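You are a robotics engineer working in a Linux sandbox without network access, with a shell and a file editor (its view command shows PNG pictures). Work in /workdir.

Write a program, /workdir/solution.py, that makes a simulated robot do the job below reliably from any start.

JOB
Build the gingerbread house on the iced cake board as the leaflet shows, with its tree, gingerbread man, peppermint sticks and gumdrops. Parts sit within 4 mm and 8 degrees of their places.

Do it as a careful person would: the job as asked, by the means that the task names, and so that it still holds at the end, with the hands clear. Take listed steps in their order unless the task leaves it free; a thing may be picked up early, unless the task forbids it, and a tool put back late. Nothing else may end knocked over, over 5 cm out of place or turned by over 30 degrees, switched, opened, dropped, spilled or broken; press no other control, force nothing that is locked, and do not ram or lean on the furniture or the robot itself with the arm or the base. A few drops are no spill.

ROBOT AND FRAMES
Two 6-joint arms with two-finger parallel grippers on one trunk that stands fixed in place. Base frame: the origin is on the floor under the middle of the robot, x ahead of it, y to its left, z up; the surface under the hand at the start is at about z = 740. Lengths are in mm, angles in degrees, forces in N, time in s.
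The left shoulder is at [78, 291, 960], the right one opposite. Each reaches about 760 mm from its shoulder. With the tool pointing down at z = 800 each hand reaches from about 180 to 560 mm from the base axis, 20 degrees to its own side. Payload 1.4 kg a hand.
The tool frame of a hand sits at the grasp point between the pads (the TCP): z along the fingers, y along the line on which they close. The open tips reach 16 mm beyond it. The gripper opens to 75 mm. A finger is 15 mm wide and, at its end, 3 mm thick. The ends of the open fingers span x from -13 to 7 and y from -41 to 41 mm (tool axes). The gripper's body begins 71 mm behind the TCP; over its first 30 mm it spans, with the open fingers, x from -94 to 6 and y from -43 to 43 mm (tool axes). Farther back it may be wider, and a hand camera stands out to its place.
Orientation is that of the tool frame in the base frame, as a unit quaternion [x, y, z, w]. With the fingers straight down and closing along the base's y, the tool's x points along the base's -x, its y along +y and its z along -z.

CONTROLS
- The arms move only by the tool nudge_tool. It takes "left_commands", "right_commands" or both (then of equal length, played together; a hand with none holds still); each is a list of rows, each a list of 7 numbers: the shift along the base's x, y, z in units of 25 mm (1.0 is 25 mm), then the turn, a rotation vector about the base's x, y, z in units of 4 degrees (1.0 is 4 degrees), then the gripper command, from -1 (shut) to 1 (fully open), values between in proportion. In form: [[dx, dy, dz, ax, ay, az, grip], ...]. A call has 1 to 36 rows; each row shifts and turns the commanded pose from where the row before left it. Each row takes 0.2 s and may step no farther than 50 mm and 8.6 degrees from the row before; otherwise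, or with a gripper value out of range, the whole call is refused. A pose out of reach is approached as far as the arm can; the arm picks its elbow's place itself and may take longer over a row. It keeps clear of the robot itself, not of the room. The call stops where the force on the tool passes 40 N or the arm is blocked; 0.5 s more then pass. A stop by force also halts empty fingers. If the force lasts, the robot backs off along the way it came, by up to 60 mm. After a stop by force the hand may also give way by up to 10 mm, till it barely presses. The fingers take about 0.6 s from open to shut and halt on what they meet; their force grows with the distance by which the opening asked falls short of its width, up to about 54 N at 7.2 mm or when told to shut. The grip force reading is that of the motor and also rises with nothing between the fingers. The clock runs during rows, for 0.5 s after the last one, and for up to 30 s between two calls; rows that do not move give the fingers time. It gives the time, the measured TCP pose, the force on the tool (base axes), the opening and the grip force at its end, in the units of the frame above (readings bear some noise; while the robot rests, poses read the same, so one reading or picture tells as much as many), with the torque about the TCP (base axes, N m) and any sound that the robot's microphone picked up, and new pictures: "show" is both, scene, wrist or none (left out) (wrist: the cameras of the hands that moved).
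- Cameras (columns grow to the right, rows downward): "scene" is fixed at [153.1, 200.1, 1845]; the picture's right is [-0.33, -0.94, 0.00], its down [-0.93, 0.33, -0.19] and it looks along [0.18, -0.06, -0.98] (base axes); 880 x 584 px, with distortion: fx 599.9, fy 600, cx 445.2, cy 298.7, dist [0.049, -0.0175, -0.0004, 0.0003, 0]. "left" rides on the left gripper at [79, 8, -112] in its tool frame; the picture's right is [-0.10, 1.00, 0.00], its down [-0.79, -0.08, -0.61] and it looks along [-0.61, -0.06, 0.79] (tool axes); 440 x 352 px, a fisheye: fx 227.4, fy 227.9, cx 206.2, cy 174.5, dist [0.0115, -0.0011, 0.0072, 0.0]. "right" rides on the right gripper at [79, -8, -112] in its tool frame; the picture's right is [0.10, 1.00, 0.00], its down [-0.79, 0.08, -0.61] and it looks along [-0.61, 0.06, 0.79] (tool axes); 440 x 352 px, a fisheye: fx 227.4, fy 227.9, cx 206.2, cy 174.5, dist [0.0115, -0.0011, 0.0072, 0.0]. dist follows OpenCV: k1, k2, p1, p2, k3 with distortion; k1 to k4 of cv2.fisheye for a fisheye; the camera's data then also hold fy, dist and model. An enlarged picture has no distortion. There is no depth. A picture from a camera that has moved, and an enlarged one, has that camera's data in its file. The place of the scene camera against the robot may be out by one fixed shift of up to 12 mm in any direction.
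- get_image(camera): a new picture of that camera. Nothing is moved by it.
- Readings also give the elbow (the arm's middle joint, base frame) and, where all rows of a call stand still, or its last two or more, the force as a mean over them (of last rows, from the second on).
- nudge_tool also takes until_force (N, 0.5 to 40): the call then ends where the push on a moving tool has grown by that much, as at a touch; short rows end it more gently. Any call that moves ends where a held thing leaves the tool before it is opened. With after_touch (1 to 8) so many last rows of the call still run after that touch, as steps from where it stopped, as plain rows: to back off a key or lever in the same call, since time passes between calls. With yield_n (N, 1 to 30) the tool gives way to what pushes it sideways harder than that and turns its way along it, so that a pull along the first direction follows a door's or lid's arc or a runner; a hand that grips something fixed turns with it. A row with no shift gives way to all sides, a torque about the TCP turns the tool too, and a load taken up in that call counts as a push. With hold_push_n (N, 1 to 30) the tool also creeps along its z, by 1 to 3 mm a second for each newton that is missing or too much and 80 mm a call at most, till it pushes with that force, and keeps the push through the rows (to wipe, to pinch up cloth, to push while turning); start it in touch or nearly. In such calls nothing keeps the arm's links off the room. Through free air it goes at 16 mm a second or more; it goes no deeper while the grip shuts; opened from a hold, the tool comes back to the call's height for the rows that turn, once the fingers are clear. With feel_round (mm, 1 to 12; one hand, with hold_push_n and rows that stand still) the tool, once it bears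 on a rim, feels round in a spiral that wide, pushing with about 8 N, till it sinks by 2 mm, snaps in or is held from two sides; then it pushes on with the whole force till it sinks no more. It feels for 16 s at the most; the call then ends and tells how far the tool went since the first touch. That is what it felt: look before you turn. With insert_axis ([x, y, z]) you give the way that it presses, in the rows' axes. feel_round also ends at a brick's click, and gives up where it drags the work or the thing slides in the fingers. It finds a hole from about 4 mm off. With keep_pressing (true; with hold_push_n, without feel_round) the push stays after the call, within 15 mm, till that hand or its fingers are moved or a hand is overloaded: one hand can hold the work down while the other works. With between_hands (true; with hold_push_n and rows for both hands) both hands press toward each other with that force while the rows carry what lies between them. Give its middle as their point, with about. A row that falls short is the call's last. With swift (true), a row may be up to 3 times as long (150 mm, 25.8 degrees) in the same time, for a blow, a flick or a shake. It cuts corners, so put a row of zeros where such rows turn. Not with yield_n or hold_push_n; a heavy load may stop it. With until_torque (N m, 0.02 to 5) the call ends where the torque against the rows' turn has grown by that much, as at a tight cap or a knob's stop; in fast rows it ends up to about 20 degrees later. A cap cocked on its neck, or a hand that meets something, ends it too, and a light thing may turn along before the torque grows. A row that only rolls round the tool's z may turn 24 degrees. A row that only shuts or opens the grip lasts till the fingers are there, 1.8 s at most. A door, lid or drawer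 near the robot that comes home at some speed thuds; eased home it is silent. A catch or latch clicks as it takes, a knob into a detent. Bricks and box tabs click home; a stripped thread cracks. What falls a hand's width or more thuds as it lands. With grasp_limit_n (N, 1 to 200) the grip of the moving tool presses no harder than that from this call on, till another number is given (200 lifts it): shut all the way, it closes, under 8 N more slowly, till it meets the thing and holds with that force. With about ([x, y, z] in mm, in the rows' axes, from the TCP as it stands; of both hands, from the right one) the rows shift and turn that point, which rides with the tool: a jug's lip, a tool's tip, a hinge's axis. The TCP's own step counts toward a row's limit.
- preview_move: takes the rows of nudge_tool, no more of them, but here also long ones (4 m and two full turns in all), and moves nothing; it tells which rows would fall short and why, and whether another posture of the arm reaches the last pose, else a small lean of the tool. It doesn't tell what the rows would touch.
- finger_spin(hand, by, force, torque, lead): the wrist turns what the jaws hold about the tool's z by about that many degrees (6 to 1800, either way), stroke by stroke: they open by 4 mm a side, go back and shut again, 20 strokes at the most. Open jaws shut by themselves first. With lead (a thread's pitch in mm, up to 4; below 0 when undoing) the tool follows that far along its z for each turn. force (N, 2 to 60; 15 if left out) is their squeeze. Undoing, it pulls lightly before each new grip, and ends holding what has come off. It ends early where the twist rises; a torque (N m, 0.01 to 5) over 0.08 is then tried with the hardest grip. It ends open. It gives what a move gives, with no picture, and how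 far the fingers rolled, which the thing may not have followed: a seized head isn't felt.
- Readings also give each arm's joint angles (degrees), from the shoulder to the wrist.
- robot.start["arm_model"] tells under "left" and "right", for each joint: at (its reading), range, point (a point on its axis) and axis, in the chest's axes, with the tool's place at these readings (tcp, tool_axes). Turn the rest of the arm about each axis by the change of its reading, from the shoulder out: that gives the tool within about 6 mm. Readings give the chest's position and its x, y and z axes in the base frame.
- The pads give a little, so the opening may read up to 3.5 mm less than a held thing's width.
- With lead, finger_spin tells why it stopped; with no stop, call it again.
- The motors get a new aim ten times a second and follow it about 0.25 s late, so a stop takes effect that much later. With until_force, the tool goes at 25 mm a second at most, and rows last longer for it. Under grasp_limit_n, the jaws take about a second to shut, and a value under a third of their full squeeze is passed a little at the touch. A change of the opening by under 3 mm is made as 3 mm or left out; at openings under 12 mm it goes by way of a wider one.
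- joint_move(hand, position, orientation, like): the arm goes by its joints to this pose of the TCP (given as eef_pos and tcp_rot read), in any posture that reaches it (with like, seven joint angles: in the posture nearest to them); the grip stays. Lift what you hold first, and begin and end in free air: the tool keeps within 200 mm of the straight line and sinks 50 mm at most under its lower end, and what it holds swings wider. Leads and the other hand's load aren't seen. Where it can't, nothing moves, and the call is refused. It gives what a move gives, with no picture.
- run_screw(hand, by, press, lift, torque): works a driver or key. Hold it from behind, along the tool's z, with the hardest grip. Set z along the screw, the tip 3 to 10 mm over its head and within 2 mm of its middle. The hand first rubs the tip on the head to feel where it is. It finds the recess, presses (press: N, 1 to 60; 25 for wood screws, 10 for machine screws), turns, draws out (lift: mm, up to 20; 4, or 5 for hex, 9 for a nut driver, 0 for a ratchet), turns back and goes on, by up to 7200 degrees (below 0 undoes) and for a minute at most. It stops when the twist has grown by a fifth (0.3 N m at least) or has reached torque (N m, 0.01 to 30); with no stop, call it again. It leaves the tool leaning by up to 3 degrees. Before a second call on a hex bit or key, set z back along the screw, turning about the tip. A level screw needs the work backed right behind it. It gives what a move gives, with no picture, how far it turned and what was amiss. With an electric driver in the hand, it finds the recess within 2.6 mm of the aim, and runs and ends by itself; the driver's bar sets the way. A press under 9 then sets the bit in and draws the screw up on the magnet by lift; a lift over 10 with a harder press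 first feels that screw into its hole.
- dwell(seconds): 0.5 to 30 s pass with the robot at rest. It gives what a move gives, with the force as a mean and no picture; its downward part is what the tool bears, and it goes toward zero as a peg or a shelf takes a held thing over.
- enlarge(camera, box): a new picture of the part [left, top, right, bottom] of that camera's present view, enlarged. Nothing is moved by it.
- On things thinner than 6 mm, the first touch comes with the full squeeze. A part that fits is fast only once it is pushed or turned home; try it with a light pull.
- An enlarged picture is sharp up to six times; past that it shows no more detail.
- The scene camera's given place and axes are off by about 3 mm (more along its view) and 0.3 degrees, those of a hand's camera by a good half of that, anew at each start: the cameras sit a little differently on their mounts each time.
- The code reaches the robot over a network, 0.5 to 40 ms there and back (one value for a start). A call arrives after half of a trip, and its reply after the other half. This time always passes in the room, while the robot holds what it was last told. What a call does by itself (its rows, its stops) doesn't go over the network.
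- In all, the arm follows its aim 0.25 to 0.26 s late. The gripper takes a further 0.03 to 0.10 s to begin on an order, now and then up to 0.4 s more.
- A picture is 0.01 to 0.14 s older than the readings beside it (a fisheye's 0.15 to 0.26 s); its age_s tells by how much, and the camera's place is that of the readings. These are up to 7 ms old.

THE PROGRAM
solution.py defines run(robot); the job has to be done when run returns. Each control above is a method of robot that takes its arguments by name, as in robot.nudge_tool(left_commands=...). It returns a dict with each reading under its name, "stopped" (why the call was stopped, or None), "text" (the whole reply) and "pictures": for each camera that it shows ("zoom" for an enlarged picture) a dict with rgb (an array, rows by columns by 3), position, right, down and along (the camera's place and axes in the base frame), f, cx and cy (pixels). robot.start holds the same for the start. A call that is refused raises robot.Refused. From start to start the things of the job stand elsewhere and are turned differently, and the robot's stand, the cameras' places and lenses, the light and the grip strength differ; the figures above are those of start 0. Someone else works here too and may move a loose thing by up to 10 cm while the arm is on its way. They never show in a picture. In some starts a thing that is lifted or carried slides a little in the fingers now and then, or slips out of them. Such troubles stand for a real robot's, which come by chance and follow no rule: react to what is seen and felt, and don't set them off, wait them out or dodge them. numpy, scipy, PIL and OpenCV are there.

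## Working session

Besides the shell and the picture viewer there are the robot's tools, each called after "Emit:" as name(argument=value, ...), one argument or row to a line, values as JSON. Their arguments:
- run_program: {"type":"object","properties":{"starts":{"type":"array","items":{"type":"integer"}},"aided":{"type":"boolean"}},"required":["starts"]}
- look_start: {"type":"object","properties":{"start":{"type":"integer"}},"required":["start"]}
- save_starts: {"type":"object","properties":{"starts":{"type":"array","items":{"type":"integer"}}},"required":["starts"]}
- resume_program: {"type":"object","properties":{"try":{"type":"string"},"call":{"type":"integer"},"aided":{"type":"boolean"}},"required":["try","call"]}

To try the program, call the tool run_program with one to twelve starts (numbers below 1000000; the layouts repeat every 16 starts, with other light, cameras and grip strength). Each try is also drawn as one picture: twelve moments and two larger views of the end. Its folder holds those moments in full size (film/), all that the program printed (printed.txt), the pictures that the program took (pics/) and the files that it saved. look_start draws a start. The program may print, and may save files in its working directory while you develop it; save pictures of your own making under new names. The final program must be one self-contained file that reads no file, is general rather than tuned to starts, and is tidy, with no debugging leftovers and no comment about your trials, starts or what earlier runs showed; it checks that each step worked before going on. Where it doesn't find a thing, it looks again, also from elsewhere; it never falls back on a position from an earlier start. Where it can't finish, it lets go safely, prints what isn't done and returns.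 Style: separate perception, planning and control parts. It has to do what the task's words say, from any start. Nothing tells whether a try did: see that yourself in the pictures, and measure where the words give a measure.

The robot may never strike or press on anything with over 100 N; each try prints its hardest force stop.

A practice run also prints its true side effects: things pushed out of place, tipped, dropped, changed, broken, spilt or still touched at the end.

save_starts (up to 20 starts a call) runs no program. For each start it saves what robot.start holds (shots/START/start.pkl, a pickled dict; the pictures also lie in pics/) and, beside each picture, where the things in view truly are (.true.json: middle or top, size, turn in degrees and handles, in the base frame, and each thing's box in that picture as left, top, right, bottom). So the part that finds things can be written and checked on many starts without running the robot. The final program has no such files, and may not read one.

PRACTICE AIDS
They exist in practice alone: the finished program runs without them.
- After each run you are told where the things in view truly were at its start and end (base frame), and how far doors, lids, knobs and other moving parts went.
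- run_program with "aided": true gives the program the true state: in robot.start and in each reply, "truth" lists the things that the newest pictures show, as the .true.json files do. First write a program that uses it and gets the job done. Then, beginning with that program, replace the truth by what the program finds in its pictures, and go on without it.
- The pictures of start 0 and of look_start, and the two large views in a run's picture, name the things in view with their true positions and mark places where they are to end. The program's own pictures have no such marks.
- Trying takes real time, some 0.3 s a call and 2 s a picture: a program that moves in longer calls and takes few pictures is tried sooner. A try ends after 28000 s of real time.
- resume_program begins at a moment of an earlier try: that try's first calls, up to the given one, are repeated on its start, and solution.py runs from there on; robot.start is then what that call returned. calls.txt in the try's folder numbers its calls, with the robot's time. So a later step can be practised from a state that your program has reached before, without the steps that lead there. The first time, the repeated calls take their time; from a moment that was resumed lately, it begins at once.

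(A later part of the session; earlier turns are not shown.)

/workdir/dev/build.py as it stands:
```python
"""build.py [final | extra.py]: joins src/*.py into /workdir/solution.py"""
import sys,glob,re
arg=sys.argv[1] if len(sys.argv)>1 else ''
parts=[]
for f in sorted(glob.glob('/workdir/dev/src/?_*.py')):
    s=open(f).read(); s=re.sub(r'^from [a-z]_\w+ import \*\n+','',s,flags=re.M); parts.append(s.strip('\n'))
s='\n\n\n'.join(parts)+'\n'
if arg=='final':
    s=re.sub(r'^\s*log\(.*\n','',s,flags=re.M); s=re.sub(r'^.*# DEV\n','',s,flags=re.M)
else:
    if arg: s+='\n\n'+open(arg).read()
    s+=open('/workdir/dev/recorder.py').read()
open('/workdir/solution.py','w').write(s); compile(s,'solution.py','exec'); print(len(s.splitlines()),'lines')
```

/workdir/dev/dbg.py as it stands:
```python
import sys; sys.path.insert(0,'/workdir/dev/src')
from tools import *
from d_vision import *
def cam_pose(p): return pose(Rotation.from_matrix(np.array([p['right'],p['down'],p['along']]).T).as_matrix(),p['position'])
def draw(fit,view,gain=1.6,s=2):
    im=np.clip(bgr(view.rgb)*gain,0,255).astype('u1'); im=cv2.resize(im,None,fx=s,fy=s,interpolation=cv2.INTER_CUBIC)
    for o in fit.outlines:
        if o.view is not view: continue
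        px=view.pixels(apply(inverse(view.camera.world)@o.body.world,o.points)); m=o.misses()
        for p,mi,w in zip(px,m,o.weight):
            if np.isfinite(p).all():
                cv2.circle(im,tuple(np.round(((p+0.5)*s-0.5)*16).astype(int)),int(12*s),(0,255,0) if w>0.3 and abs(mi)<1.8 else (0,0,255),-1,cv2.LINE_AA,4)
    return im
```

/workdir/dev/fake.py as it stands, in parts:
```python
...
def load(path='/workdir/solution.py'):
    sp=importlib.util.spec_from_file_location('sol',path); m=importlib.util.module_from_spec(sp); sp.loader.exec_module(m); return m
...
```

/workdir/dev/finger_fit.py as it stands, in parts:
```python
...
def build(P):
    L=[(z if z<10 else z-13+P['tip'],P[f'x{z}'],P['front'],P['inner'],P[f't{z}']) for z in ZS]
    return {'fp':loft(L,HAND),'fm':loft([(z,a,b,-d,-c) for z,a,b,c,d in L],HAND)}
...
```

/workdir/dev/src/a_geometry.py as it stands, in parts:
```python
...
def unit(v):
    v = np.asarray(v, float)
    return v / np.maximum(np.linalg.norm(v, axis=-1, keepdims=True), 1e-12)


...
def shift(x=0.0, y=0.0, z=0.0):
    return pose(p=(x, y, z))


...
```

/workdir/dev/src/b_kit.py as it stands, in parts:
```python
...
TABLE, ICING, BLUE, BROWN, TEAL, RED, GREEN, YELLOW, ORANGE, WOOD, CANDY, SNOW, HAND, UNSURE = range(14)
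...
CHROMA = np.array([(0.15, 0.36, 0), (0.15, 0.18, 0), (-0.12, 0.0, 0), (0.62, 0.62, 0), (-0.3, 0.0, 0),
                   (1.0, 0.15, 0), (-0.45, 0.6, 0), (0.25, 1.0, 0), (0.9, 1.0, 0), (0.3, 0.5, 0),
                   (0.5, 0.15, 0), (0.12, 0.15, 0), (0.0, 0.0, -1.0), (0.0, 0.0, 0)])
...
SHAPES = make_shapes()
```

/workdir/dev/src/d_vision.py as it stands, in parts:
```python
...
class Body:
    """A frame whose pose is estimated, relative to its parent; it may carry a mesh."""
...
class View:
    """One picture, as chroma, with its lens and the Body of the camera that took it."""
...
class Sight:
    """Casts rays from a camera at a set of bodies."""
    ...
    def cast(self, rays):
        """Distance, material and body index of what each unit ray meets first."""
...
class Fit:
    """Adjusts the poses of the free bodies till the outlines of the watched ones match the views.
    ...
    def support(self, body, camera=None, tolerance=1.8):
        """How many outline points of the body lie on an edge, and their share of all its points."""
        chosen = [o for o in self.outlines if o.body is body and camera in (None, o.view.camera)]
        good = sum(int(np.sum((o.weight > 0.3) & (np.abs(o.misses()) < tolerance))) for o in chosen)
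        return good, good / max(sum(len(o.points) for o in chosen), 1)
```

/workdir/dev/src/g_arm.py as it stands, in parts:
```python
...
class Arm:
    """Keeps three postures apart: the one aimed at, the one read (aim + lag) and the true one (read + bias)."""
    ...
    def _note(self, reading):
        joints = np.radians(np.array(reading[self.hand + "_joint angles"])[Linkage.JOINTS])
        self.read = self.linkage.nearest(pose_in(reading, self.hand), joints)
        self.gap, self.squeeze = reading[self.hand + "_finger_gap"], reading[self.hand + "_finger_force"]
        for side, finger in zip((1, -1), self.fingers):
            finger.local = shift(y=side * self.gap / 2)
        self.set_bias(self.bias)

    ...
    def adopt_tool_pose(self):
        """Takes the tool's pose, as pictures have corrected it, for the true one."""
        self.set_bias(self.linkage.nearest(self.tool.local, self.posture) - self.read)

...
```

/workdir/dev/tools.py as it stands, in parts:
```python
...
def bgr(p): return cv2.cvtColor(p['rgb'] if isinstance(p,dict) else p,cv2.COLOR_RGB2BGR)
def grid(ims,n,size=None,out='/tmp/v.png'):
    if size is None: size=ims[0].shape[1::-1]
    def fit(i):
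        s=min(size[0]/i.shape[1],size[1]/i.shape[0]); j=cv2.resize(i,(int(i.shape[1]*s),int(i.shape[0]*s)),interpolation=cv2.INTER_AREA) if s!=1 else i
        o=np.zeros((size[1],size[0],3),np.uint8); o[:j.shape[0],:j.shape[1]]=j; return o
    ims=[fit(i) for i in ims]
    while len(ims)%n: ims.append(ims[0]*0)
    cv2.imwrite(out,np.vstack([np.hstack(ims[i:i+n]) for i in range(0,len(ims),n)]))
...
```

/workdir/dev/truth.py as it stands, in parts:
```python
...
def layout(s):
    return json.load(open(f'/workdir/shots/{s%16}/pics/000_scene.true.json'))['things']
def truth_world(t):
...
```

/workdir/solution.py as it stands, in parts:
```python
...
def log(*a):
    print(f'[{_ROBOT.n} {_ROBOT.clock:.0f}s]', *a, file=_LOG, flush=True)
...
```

Emit:
run_program(
  starts=[1,4,6,7,10,13],
  aided=true,
)

```text
start 1: the program ran to its end; ended at 144 s after 107 calls; force stops 0; side effects: none; picture: runs/010_start1/film.png
truly, at the start (base frame, mm): iced cake board middle [377.0, 40.0, 752.0], turned -180.0 degrees; gingerbread wall middle [242.0, 285.0, 779.0], turned -100.0 degrees; doorway gable middle [345.0, 267.0, 801.0], turned -100.0 degrees; tree half middle [346.0, 465.0, 789.0], turned -98.0 degrees; gingerbread roof middle [294.0, -177.0, 752.0], turned -2.0 degrees; gingerbread wall middle [294.0, 276.0, 779.0], turned -100.0 degrees; window gable middle [396.0, 258.0, 801.0], turned -100.0 degrees; tree half middle [398.0, 458.0, 789.0], turned -98.0 degrees; gingerbread roof middle [415.0, -214.0, 752.0], turned -8.0 degrees; gingerbread door cookie middle [243.0, 479.0, 773.0], turned -98.0 degrees; gingerbread man middle [295.0, 472.0, 778.0], turned -98.0 degrees; gingerbread chimney middle [509.0, -389.0, 763.0], turned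 -37.0 degrees; peppermint stick middle [516.0, -195.0, 775.0], turned -92.0 degrees; peppermint stick middle [515.0, -235.0, 775.0], turned -92.0 degrees; red gumdrop middle [506.0, -110.0, 750.0], turned 9.0 degrees; green gumdrop middle [360.0, -387.0, 750.0], turned -98.0 degrees
truly, at the end (base frame, mm): iced cake board middle [377.0, 40.0, 752.0], turned -180.0 degrees; gingerbread wall middle [242.0, 285.0, 779.0], turned -100.0 degrees; doorway gable middle [345.0, 267.0, 801.0], turned -100.0 degrees; tree half middle [346.0, 465.0, 789.0], turned -98.0 degrees; gingerbread roof middle [294.0, -177.0, 752.0], turned -2.0 degrees; gingerbread wall middle [294.0, 276.0, 779.0], turned -100.0 degrees; window gable middle [396.0, 258.0, 801.0], turned -100.0 degrees; tree half middle [398.0, 458.0, 789.0], turned -98.0 degrees; gingerbread roof middle [415.0, -214.0, 752.0], turned -8.0 degrees; gingerbread door cookie middle [243.0, 479.0, 773.0], turned -98.0 degrees; gingerbread man middle [295.0, 472.0, 778.0], turned -98.0 degrees; gingerbread chimney middle [509.0, -389.0, 763.0], turned -37.0 degrees; peppermint stick middle [516.0, -195.0, 775.0], turned -92.0 degrees; peppermint stick middle [515.0, -235.0, 775.0], turned -92.0 degrees; red gumdrop middle [506.0, -110.0, 750.0], turned 9.0 degrees; green gumdrop middle [360.0, -387.0, 750.0], turned -98.0 degrees

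start 4: the program ran to its end; ended at 148 s after 107 calls; force stops 0; side effects: none; picture: runs/010_start4/film.png
truly, at the start (base frame, mm): iced cake board middle [311.0, 23.0, 752.0], turned -1.0 degrees; gingerbread wall middle [186.0, 248.0, 779.0], turned -89.0 degrees; doorway gable middle [290.0, 249.0, 801.0], turned -89.0 degrees; tree half middle [400.0, 388.0, 789.0], turned -93.0 degrees; gingerbread roof middle [213.0, -225.0, 752.0], turned -7.0 degrees; gingerbread wall middle [238.0, 248.0, 779.0], turned -89.0 degrees; window gable middle [342.0, 250.0, 801.0], turned -89.0 degrees; tree half middle [452.0, 386.0, 789.0], turned -93.0 degrees; gingerbread roof middle [302.0, -438.0, 752.0], turned -22.0 degrees; gingerbread door cookie middle [296.0, 394.0, 773.0], turned -93.0 degrees; gingerbread man middle [348.0, 391.0, 778.0], turned -93.0 degrees; gingerbread chimney middle [410.0, -316.0, 763.0], turned -163.0 degrees; peppermint stick middle [414.0, -139.0, 775.0], turned -124.0 degrees; peppermint stick middle [392.0, -173.0, 775.0], turned -124.0 degrees; red gumdrop middle [404.0, -257.0, 750.0], turned 30.0 degrees; green gumdrop middle [333.0, -306.0, 750.0], turned 132.0 degrees
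truly, at the end (base frame, mm): iced cake board middle [311.0, 23.0, 752.0], turned -1.0 degrees; gingerbread wall middle [186.0, 248.0, 779.0], turned -89.0 degrees; doorway gable middle [290.0, 249.0, 801.0], turned -89.0 degrees; tree half middle [400.0, 388.0, 789.0], turned -93.0 degrees; gingerbread roof middle [213.0, -225.0, 752.0], turned -7.0 degrees; gingerbread wall middle [238.0, 248.0, 779.0], turned -89.0 degrees; window gable middle [342.0, 250.0, 801.0], turned -89.0 degrees; tree half middle [452.0, 386.0, 789.0], turned -93.0 degrees; gingerbread roof middle [302.0, -438.0, 752.0], turned -22.0 degrees; gingerbread door cookie middle [296.0, 394.0, 773.0], turned -93.0 degrees; gingerbread man middle [348.0, 391.0, 778.0], turned -93.0 degrees; gingerbread chimney middle [410.0, -316.0, 763.0], turned -163.0 degrees; peppermint stick middle [414.0, -139.0, 775.0], turned -124.0 degrees; peppermint stick middle [392.0, -173.0, 775.0], turned -124.0 degrees; red gumdrop middle [404.0, -257.0, 750.0], turned 30.0 degrees; green gumdrop middle [333.0, -306.0, 750.0], turned 132.0 degrees

start 6: the program ran to its end; ended at 156 s after 118 calls; force stops 0; side effects: none; picture: runs/010_start6/film.png
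truly, at the start (base frame, mm): iced cake board middle [571.0, 59.0, 752.0], turned -87.0 degrees; gingerbread wall middle [401.0, 287.0, 779.0], turned -90.0 degrees; doorway gable middle [505.0, 288.0, 801.0], turned -90.0 degrees; tree half middle [546.0, 461.0, 789.0], turned -73.0 degrees; gingerbread roof middle [395.0, -83.0, 752.0], turned 177.0 degrees; gingerbread wall middle [453.0, 287.0, 779.0], turned -90.0 degrees; window gable middle [557.0, 288.0, 801.0], turned -90.0 degrees; tree half middle [595.0, 477.0, 789.0], turned -73.0 degrees; gingerbread roof middle [477.0, -259.0, 752.0], turned -47.0 degrees; gingerbread door cookie middle [446.0, 431.0, 773.0], turned -73.0 degrees; gingerbread man middle [496.0, 446.0, 778.0], turned -73.0 degrees; gingerbread chimney middle [555.0, -414.0, 763.0], turned -123.0 degrees; peppermint stick middle [675.0, -221.0, 775.0], turned -118.0 degrees; peppermint stick middle [656.0, -256.0, 775.0], turned -118.0 degrees; red gumdrop middle [616.0, -139.0, 750.0], turned -78.0 degrees; green gumdrop middle [356.0, -283.0, 750.0], turned 82.0 degrees
truly, at the end (base frame, mm): iced cake board middle [499.0, 63.0, 752.0], turned -56.0 degrees; gingerbread wall middle [396.0, 294.0, 779.0], turned -85.0 degrees; doorway gable middle [499.0, 302.0, 801.0], turned -85.0 degrees; tree half middle [546.0, 461.0, 789.0], turned -73.0 degrees; gingerbread roof middle [389.0, -89.0, 752.0], turned 180.0 degrees; gingerbread wall middle [447.0, 298.0, 779.0], turned -85.0 degrees; window gable middle [551.0, 306.0, 801.0], turned -86.0 degrees; tree half middle [595.0, 477.0, 789.0], turned -73.0 degrees; gingerbread roof middle [477.0, -259.0, 752.0], turned -47.0 degrees; gingerbread door cookie middle [446.0,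 431.0, 773.0], turned -73.0 degrees; gingerbread man middle [496.0, 446.0, 778.0], turned -73.0 degrees; gingerbread chimney middle [555.0, -414.0, 763.0], turned -123.0 degrees; peppermint stick middle [675.0, -221.0, 775.0], turned -118.0 degrees; peppermint stick middle [656.0, -256.0, 775.0], turned -118.0 degrees; red gumdrop middle [616.0, -139.0, 750.0], turned -78.0 degrees; green gumdrop middle [356.0, -283.0, 750.0], turned 82.0 degrees

start 7: the program ran to its end; ended at 138 s after 106 calls; force stops 0; side effects: none; picture: runs/010_start7/film.png
truly, at the start (base frame, mm): iced cake board middle [498.0, -6.0, 752.0], turned -86.0 degrees; gingerbread wall middle [378.0, 252.0, 779.0], turned -91.0 degrees; doorway gable middle [482.0, 251.0, 801.0], turned -91.0 degrees; tree half middle [542.0, 425.0, 789.0], turned -90.0 degrees; gingerbread roof middle [397.0, -452.0, 752.0], turned -179.0 degrees; gingerbread wall middle [430.0, 251.0, 779.0], turned -91.0 degrees; window gable middle [534.0, 250.0, 801.0], turned -91.0 degrees; tree half middle [594.0, 425.0, 789.0], turned -90.0 degrees; gingerbread roof middle [451.0, -231.0, 752.0], turned 1.0 degrees; gingerbread door cookie middle [438.0, 424.0, 773.0], turned -90.0 degrees; gingerbread man middle [490.0, 424.0, 778.0], turned -90.0 degrees; gingerbread chimney middle [591.0, -425.0, 763.0], turned -7.0 degrees; peppermint stick middle [544.0, -187.0, 775.0], turned -102.0 degrees; peppermint stick middle [535.0, -226.0, 775.0], turned -102.0 degrees; red gumdrop middle [630.0, -324.0, 750.0], turned -72.0 degrees; green gumdrop middle [606.0, -222.0, 750.0], turned 71.0 degrees
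truly, at the end (base frame, mm): iced cake board middle [498.0, -6.0, 752.0], turned -86.0 degrees; gingerbread wall middle [378.0, 252.0, 779.0], turned -91.0 degrees; doorway gable middle [482.0, 251.0, 801.0], turned -91.0 degrees; tree half middle [542.0, 425.0, 789.0], turned -90.0 degrees; gingerbread roof middle [397.0, -452.0, 752.0], turned -179.0 degrees; gingerbread wall middle [430.0, 251.0, 779.0], turned -91.0 degrees; window gable middle [534.0, 250.0, 801.0], turned -91.0 degrees; tree half middle [594.0, 425.0, 789.0], turned -90.0 degrees; gingerbread roof middle [451.0, -231.0, 752.0], turned 1.0 degrees; gingerbread door cookie middle [438.0, 424.0, 773.0], turned -90.0 degrees; gingerbread man middle [490.0, 424.0, 778.0], turned -90.0 degrees; gingerbread chimney middle [591.0, -425.0, 763.0], turned -7.0 degrees; peppermint stick middle [544.0, -187.0, 775.0], turned -102.0 degrees; peppermint stick middle [535.0, -226.0, 775.0], turned -102.0 degrees; red gumdrop middle [630.0, -324.0, 750.0], turned -72.0 degrees; green gumdrop middle [606.0, -222.0, 750.0], turned 71.0 degrees

start 10: the program ran to its end; ended at 143 s after 107 calls; force stops 0; side effects: none; picture: runs/010_start10/film.png
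truly, at the start (base frame, mm): iced cake board middle [420.0, 118.0, 752.0], turned 89.0 degrees; gingerbread wall middle [245.0, 344.0, 779.0], turned -88.0 degrees; doorway gable middle [349.0, 348.0, 801.0], turned -88.0 degrees; tree half middle [396.0, 506.0, 789.0], turned -123.0 degrees; gingerbread roof middle [283.0, -249.0, 752.0], turned 176.0 degrees; gingerbread wall middle [297.0, 346.0, 779.0], turned -88.0 degrees; window gable middle [401.0, 350.0, 801.0], turned -88.0 degrees; tree half middle [439.0, 477.0, 789.0], turned -123.0 degrees; gingerbread roof middle [398.0, -147.0, 752.0], turned 4.0 degrees; gingerbread door cookie middle [308.0, 563.0, 773.0], turned -123.0 degrees; gingerbread man middle [352.0, 534.0, 778.0], turned -123.0 degrees; gingerbread chimney middle [493.0, -321.0, 763.0], turned 81.0 degrees; peppermint stick middle [510.0, -75.0, 775.0], turned -92.0 degrees; peppermint stick middle [509.0, -115.0, 775.0], turned -92.0 degrees; red gumdrop middle [273.0, -113.0, 750.0], turned -62.0 degrees; green gumdrop middle [243.0, 69.0, 750.0], turned -86.0 degrees
truly, at the end (base frame, mm): iced cake board middle [420.0, 118.0, 752.0], turned 89.0 degrees; gingerbread wall middle [245.0, 344.0, 779.0], turned -88.0 degrees; doorway gable middle [349.0, 348.0, 801.0], turned -88.0 degrees; tree half middle [396.0, 506.0, 789.0], turned -123.0 degrees; gingerbread roof middle [283.0, -249.0, 752.0], turned 176.0 degrees; gingerbread wall middle [297.0, 346.0, 779.0], turned -88.0 degrees; window gable middle [401.0, 350.0, 801.0], turned -88.0 degrees; tree half middle [439.0, 477.0, 789.0], turned -123.0 degrees; gingerbread roof middle [398.0, -147.0, 752.0], turned 4.0 degrees; gingerbread door cookie middle [308.0, 563.0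, 773.0], turned -123.0 degrees; gingerbread man middle [352.0, 534.0, 778.0], turned -123.0 degrees; gingerbread chimney middle [493.0, -321.0, 763.0], turned 81.0 degrees; peppermint stick middle [510.0, -75.0, 775.0], turned -92.0 degrees; peppermint stick middle [509.0, -115.0, 775.0], turned -92.0 degrees; red gumdrop middle [273.0, -113.0, 750.0], turned -62.0 degrees; green gumdrop middle [243.0, 69.0, 750.0], turned -86.0 degrees

start 13: the program ran to its end; ended at 139 s after 106 calls; force stops 0; side effects: none; picture: runs/010_start13/film.png
truly, at the start (base frame, mm): iced cake board middle [425.0, 20.0, 752.0], turned 8.0 degrees; gingerbread wall middle [343.0, 247.0, 779.0], turned -94.0 degrees; doorway gable middle [447.0, 240.0, 801.0], turned -94.0 degrees; tree half middle [424.0, 438.0, 789.0], turned -61.0 degrees; gingerbread roof middle [340.0, -295.0, 752.0], turned -177.0 degrees; gingerbread wall middle [395.0, 243.0, 779.0], turned -94.0 degrees; window gable middle [499.0, 236.0, 801.0], turned -94.0 degrees; tree half middle [470.0, 463.0, 789.0], turned -61.0 degrees; gingerbread roof middle [465.0, -230.0, 752.0], turned 18.0 degrees; gingerbread door cookie middle [333.0, 388.0, 773.0], turned -61.0 degrees; gingerbread man middle [379.0, 413.0, 778.0], turned -61.0 degrees; gingerbread chimney middle [376.0, -408.0, 763.0], turned -13.0 degrees; peppermint stick middle [563.0, -243.0, 775.0], turned -92.0 degrees; peppermint stick middle [561.0, -283.0, 775.0], turned -92.0 degrees; red gumdrop middle [507.0, -347.0, 750.0], turned -174.0 degrees; green gumdrop middle [559.0, -185.0, 750.0], turned 89.0 degrees
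truly, at the end (base frame, mm): iced cake board middle [425.0, 20.0, 752.0], turned 8.0 degrees; gingerbread wall middle [343.0, 247.0, 779.0], turned -94.0 degrees; doorway gable middle [447.0, 240.0, 801.0], turned -94.0 degrees; tree half middle [424.0, 438.0, 789.0], turned -61.0 degrees; gingerbread roof middle [340.0, -295.0, 752.0], turned -177.0 degrees; gingerbread wall middle [395.0, 243.0, 779.0], turned -94.0 degrees; window gable middle [499.0, 236.0, 801.0], turned -94.0 degrees; tree half middle [470.0, 463.0, 789.0], turned -61.0 degrees; gingerbread roof middle [465.0, -230.0, 752.0], turned 18.0 degrees; gingerbread door cookie middle [333.0, 388.0, 773.0], turned -61.0 degrees; gingerbread man middle [379.0, 413.0, 778.0], turned -61.0 degrees; gingerbread chimney middle [376.0, -408.0, 763.0], turned -13.0 degrees; peppermint stick middle [563.0, -243.0, 775.0], turned -92.0 degrees; peppermint stick middle [561.0, -283.0, 775.0], turned -92.0 degrees; red gumdrop middle [507.0, -347.0, 750.0], turned -174.0 degrees; green gumdrop middle [559.0, -185.0, 750.0], turned 89.0 degrees
```

```bash
cd /workdir/dev
cat > replay.py <<'E'
import sys; sys.path.insert(0,'/workdir/dev')
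import pickle,cv2,glob,os,numpy as np
def calls(run):
    d=glob.glob(f'/workdir/runs/{run}')[0]; out=[]
    with open(d+'/calls.pkl','rb') as f:
        while True:
            try: out.append(pickle.load(f))
            except (EOFError,pickle.UnpicklingError): break
    return d,out
def full(d,c):
    n,name,args,r=c; r=dict(r)
    if r.get('pictures'): r['pictures']={k:dict(p,rgb=cv2.imread(f'{d}/pics/{n:03d}_{k}.png')[...,::-1].copy()) for k,p in r['pictures'].items()}
    return r
class End(BaseException): pass
class Replay:
    """gives the recorded replies in order, whatever is asked"""
    class Refused(Exception): pass
    def __init__(s,run,until=None):
        s.d,s.c=calls(run); s.start=full(s.d,s.c[0]); s.i=0; s.until=until or len(s.c)-1
    def __getattr__(s,name):
        def call(**a):
            s.i+=1
            if s.i>s.until: raise End()
            if s.c[s.i][1]!=name: print('replay diverges at',s.i,name,s.c[s.i][1]); raise End()
            return full(s.d,s.c[s.i])
        return call
E
cat > /tmp/a.py <<'E'
from replay import *
from tools import *
d,c=calls('010_start10'); ims=[]
for x in c[:52]:
    if x[1]=='get_image': ims.append(bgr(list(full(d,x)['pictures'].values())[0]))
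grid(ims[:12],4,(390,312))
import json
for r in (1,4,6,7,10,13):
    d,c=calls(f'010_start{r}'); seen={}
    for x in c:
        t=x[3].get('truth') or []
        for y in (t['things'] if isinstance(t,dict) else t): seen.setdefault(y['name'],y)
    print(r,[(k,v['centre'],v['size'],v['yaw']) for k,v in seen.items() if not any(w in k for w in ('ginger','gable','tree','board','red ','green','pepper'))], [x[3]['stopped'] for x in c if x[3].get('stopped')])
E
cd /workdir/dev; PYTHONPATH=. python /tmp/a.py; tail -8 ../runs/010_start6/log.txt
```

```text
[102 122s] route 0 [ 22.71  21.36  84.57  44.67  69.76 -77.92]
[103 129s] calib right
[105 129s] route 0 [-25. -25. 100.  83.  90.   0.]
[107 136s] route 0 [19.36 59.6  54.86 45.05 98.19 20.88]
[110 145s] stopped in row 14 (left hand): the force on the tool changed by as much as was asked; the commanded pose now lies on the row's line, as far along as the tool got
[111 145s] [574.2 125.8 768.3] [573.39 128.22 766.83]
[112 147s] gap 20.3
[114 152s] [465.7 123.2 768.5] [454.8 126.5 768.1]Traceback (most recent call last):
  File "/tmp/a.py", line 1, in <module>
    from replay import *
  File "/workdir/dev/replay.py", line 2, in <module>
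    import pickle,cv2,glob,os,numpy as np
ModuleNotFoundError: No module named 'cv2'
```

View /tmp/v.png

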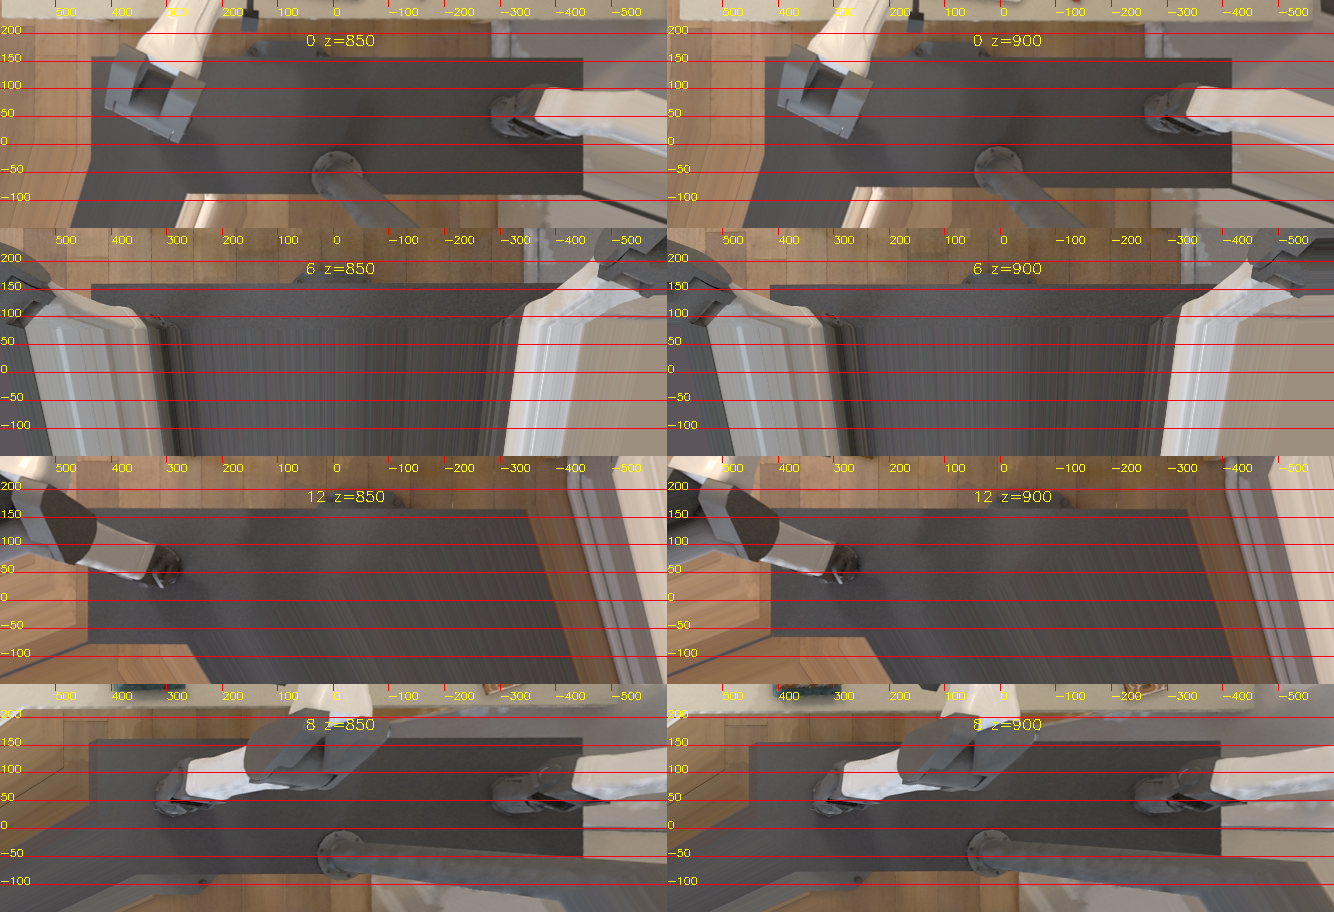

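```bash
cd /workdir/dev; cat > py <<'E'
#!/bin/bash
PYTHONPATH=/workdir/dev:/workdir/dev/src:$PYTHONPATH OMP_NUM_THREADS=1 OPENBLAS_NUM_THREADS=1 exec python "$@"
E
chmod +x py; ./py /tmp/a.py
```

```text
[ WARN:0@0.027] global loadsave.cpp:275 findDecoder imread_('/workdir/runs/010_start10/pics/004_left.png'): can't open/read file: check file path/integrity
Traceback (most recent call last):
  File "/tmp/a.py", line 5, in <module>
    if x[1]=='get_image': ims.append(bgr(list(full(d,x)['pictures'].values())[0]))
                                              ~~~~^^^^^
  File "/workdir/dev/replay.py", line 12, in full
    if r.get('pictures'): r['pictures']={k:dict(p,rgb=cv2.imread(f'{d}/pics/{n:03d}_{k}.png')[...,::-1].copy()) for k,p in r['pictures'].items()}
                                                      ~~~~~~~~~~~~~~~~~~~~~~~~~~~~~~~~~~~~~~~^^^^^^^^^^
TypeError: 'NoneType' object is not subscriptable
```

```bash
cd /workdir/runs/010_start10; ls pics | grep png | head -14 | tr '\n' ' '; ls pics | wc -l; head -8 calls.txt | cut -c1-150; tail -2 calls.txt | cut -c1-150
```

```text
000_left.png 000_right.png 000_scene.png 005_left.png 006_zoom.png 007_zoom.png 010_left.png 011_zoom.png 012_zoom.png 014_left.png 015_zoom.png 016_zoom.png 019_left.png 020_zoom.png 150
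1 4.6 s nudge_tool
2 8.4 s nudge_tool
3 10.8 s nudge_tool
4 10.8 s get_image
5 10.8 s enlarge
6 10.8 s enlarge
7 14.6 s nudge_tool
8 14.6 s get_image
106 136.3 s enlarge
107 142.7 s nudge_tool
```

```bash
cd /workdir/dev; python - <<'E'
s=open('replay.py').read()
s=s.replace("    return d,out\n","""    files=sorted((f for f in os.listdir(d+'/pics') if f.endswith('.png') and not f.startswith('000_')),key=lambda f:int(f.split('_')[0])); i=0
    for n,name,args,r in out:
        for k,p in (r.get('pictures') or {}).items():
            if n==0: p['file']=f'000_{k}.png'
            else: p['file']=files[i]; assert k in files[i]; i+=1
    return d,out
""").replace("{n:03d}_{k}.png')","'+p['file'])")
open('replay.py','w').write(s)
E
./py /tmp/a.py
```

```text
1 [] []
4 [] []
6 [] ["stopped in row 14 (left hand): the force on the tool changed by as much as was asked; the commanded pose now lies on the row's line, as far along as the tool got"]
7 [('yellow gumdrop', [531.0, -368.0, 750.0], [21.0, 21.0, 19.0], -155.0)] []
10 [('yellow gumdrop', [271.0, -7.0, 750.0], [21.0, 21.0, 19.0], -82.0), ('cookie rack', [323.0, 347.0, 748.0], [140.0, 192.0, 17.0], -88.0), ('candy holder', [509.0, -95.0, 748.0], [80.0, 40.0, 16.0], -92.0), ('leaflet', [647.0, 316.0, 873.0], [420.0, 193.0, 265.0], -92.0)] []
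13 [('yellow gumdrop', [562.0, -355.0, 750.0], [21.0, 21.0, 19.0], 102.0), ('cookie rack', [421.0, 241.0, 748.0], [140.0, 192.0, 17.0], -94.0)] []
```

View /tmp/v.png

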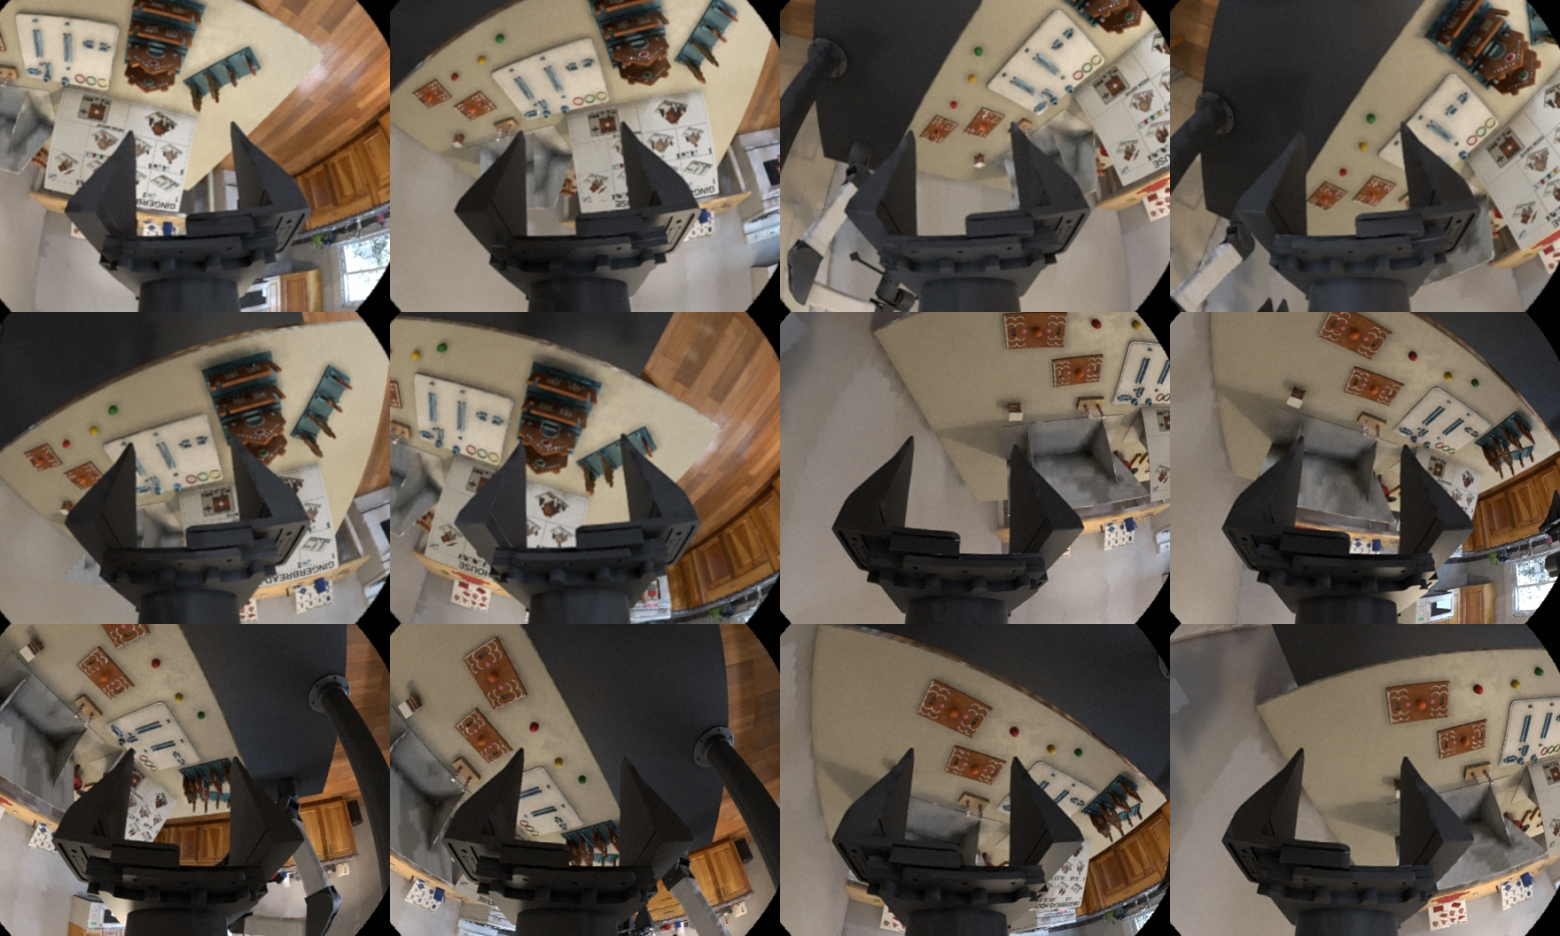

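```bash
cd /workdir/dev; cat > /tmp/a.py <<'E'
from replay import *
from truth import *
from g_arm import *
np.set_printoptions(suppress=True,precision=2,linewidth=200)
from collections import defaultdict
names='TABLE ICING BLUE BROWN TEAL RED GREEN YELLOW ORANGE WOOD CANDY SNOW HAND UNSURE'.split()
tot=defaultdict(list)
for run in (1,4,6,7,10,13):
    R=Replay(f'010_start{run}'); B=truth_world(layout(run)); arms={h:Arm(R,h) for h in ('left','right')}
    if run in (7,10,13):
        x,y={7:(531,-368),10:(271,-7),13:(562,-355)}[run]; B['y']=Body('y',shift(x,y,740),SHAPES['yellow gumdrop'])
    S={h:defaultdict(list) for h in arms}
    for i,c in enumerate(R.c[:51]):
        if c[1]=='nudge_tool':
            for a in arms.values(): a._note(c[3])
        if c[1]=='get_image':
            a=arms[c[2]['camera']]; V=[View(list(full(R.d,R.c[i+k])['pictures'].values())[0],a.camera) for k in range(3)]
            W=[B[k] for k in B if 'stick' not in k]; O=list(B.values())+[a.tool]+a.fingers
            Fit(V[:1],W,O,{a.tool:(10,10,10,4,4,4)},(20,14,10,7,5)); f=Fit(V[1:],W,O,{a.tool:(10,10,10,2,2,2)},(8,5,3))
            g=sum(f.support(w)[0] for w in W)/max(1,sum(len(o.points) for o in f.outlines))
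            if g<0.6: continue
            a.adopt_tool_pose()
            s=Sight(a.camera,O)
            for v in V[1:]:
                px=np.stack(np.meshgrid(np.arange(0,v.size[0],2.),np.arange(0,v.size[1],2.)),-1); rays=unit(np.dstack([(px-v.centre)/v.f,np.ones(px.shape[:2])]))
                m=np.concatenate([s.cast(r)[1] for r in np.array_split(rays.reshape(-1,3),20)]).reshape(px.shape[:2])
                C=a.camera.world; w=rays@C[:3,:3].T; P=C[:3,3]+w*((740-C[2,3])/w[...,2:])
                m[(m==0)&~((P[...,0]>240)&(P[...,0]<500)&(abs(P[...,1])<480))]=13
                for k in range(13):
                    e=cv2.erode((m==k).astype('u1'),np.ones((2,2) if k in(2,10) else (3,3)))>0
                    if e.sum(): S[a.hand][k].append(v.chroma[::2,::2][e])
    for h in arms:
        if not S[h][0]: print(run,h,'none'); continue
        t=np.median(np.concatenate(S[h][0]),0); print(run,h,'table',t,np.std([np.median(x,0) for x in S[h][0]],0))
        for k in S[h]: tot[k].append(np.concatenate(S[h][k])-t)
for k in sorted(tot):
    med=np.array([np.median(x,0) for x in tot[k]]); A=np.concatenate(tot[k]); print(names[k],len(A),'med',np.median(med,0),'sd of med',med.std(0),'q16',np.percentile(A,16,axis=0),'q84',np.percentile(A,84,axis=0),'model',CHROMA[k]-CHROMA[0])
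E
time ./py /tmp/a.py
```

```text
1 left table [0.11 0.23 4.57] [0.01 0.02 0.12]
1 right table [0.2  0.28 4.61] [0.01 0.02 0.15]
4 left table [0.05 0.19 4.85] [0.01 0.02 0.09]
4 right table [0.09 0.19 4.73] [0.01 0.02 0.12]
6 left table [0.18 0.22 4.31] [0.05 0.06 0.11]
6 right table [0.24 0.27 4.43] [0.06 0.04 0.26]
7 left table [0.12 0.19 4.74] [0.01 0.02 0.18]
7 right table [0.1  0.19 4.51] [0.04 0.03 0.14]
10 left table [0.1  0.21 4.88] [0.01 0.02 0.16]
10 right table [0.1  0.2  4.79] [0.01 0.02 0.16]
13 left table [0.14 0.23 4.79] [0.01 0.02 0.12]
13 right table [0.14 0.23 4.72] [0.01 0.02 0.19]
TABLE 890489 med [0. 0. 0.] sd of med [0. 0. 0.] q16 [-0.03 -0.04 -0.24] q84 [0.06 0.03 0.2 ] model [0. 0. 0.]
ICING 201131 med [-0.03 -0.08  0.26] sd of med [0.03 0.02 0.19] q16 [-0.04 -0.11  0.02] q84 [-0.02 -0.07  0.38] model [ 0.   -0.18  0.  ]
BLUE 23559 med [-0.23 -0.25 -0.2 ] sd of med [0.03 0.02 0.17] q16 [-0.29 -0.29 -0.55] q84 [-0.16 -0.19  0.05] model [-0.27 -0.36  0.  ]
BROWN 236873 med [ 0.38  0.28 -0.72] sd of med [0.06 0.05 0.28] q16 [ 0.14  0.03 -1.36] q84 [ 0.45  0.42 -0.38] model [0.47 0.26 0.  ]
TEAL 82963 med [-0.38 -0.22 -0.94] sd of med [0.06 0.04 0.21] q16 [-0.48 -0.29 -1.51] q84 [-0.28 -0.17 -0.44] model [-0.45 -0.36  0.  ]
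RED 925 med [ 0.96 -0.06 -0.99] sd of med [0.07 0.03 0.17] q16 [ 0.77 -0.16 -1.38] q84 [ 1.12  0.05 -0.69] model [ 0.85 -0.21  0.  ]
GREEN 1205 med [-0.7   0.53 -0.98] sd of med [0.11 0.08 0.24] q16 [-0.82  0.42 -1.32] q84 [-0.52  0.65 -0.65] model [-0.6   0.24  0.  ]
YELLOW 762 med [ 0.13  0.91 -0.52] sd of med [0.04 0.27 0.2 ] q16 [ 0.12  0.81 -1.01] q84 [ 0.17  1.25 -0.33] model [0.1  0.64 0.  ]
ORANGE 2672 med [ 0.66  0.76 -0.91] sd of med [0.05 0.06 0.19] q16 [ 0.58  0.5  -1.38] q84 [ 0.73  1.05 -0.49] model [0.75 0.64 0.  ]
WOOD 7805 med [ 0.12  0.12 -0.2 ] sd of med [0.05 0.03 0.18] q16 [ 0.09  0.09 -0.69] q84 [ 0.14  0.16 -0.03] model [0.15 0.14 0.  ]
CANDY 2286 med [ 0.05 -0.14 -0.15] sd of med [0.04 0.03 0.18] q16 [-0.03 -0.19 -0.45] q84 [ 0.18 -0.08  0.19] model [ 0.35 -0.21  0.  ]
SNOW 2543 med [-0.02 -0.08  0.23] sd of med [0.03 0.01 0.15] q16 [-0.04 -0.1   0.16] q84 [-0.02 -0.06  0.31] model [-0.03 -0.21  0.  ]
HAND 115355 med [-0.07 -0.16 -1.15] sd of med [0.04 0.05 0.2 ] q16 [-0.14 -0.27 -1.36] q84 [-0.02 -0.09 -0.75] model [-0.15 -0.36 -1.  ]
real	1m27.805s
user	1m27.266s
sys	0m0.320s
```

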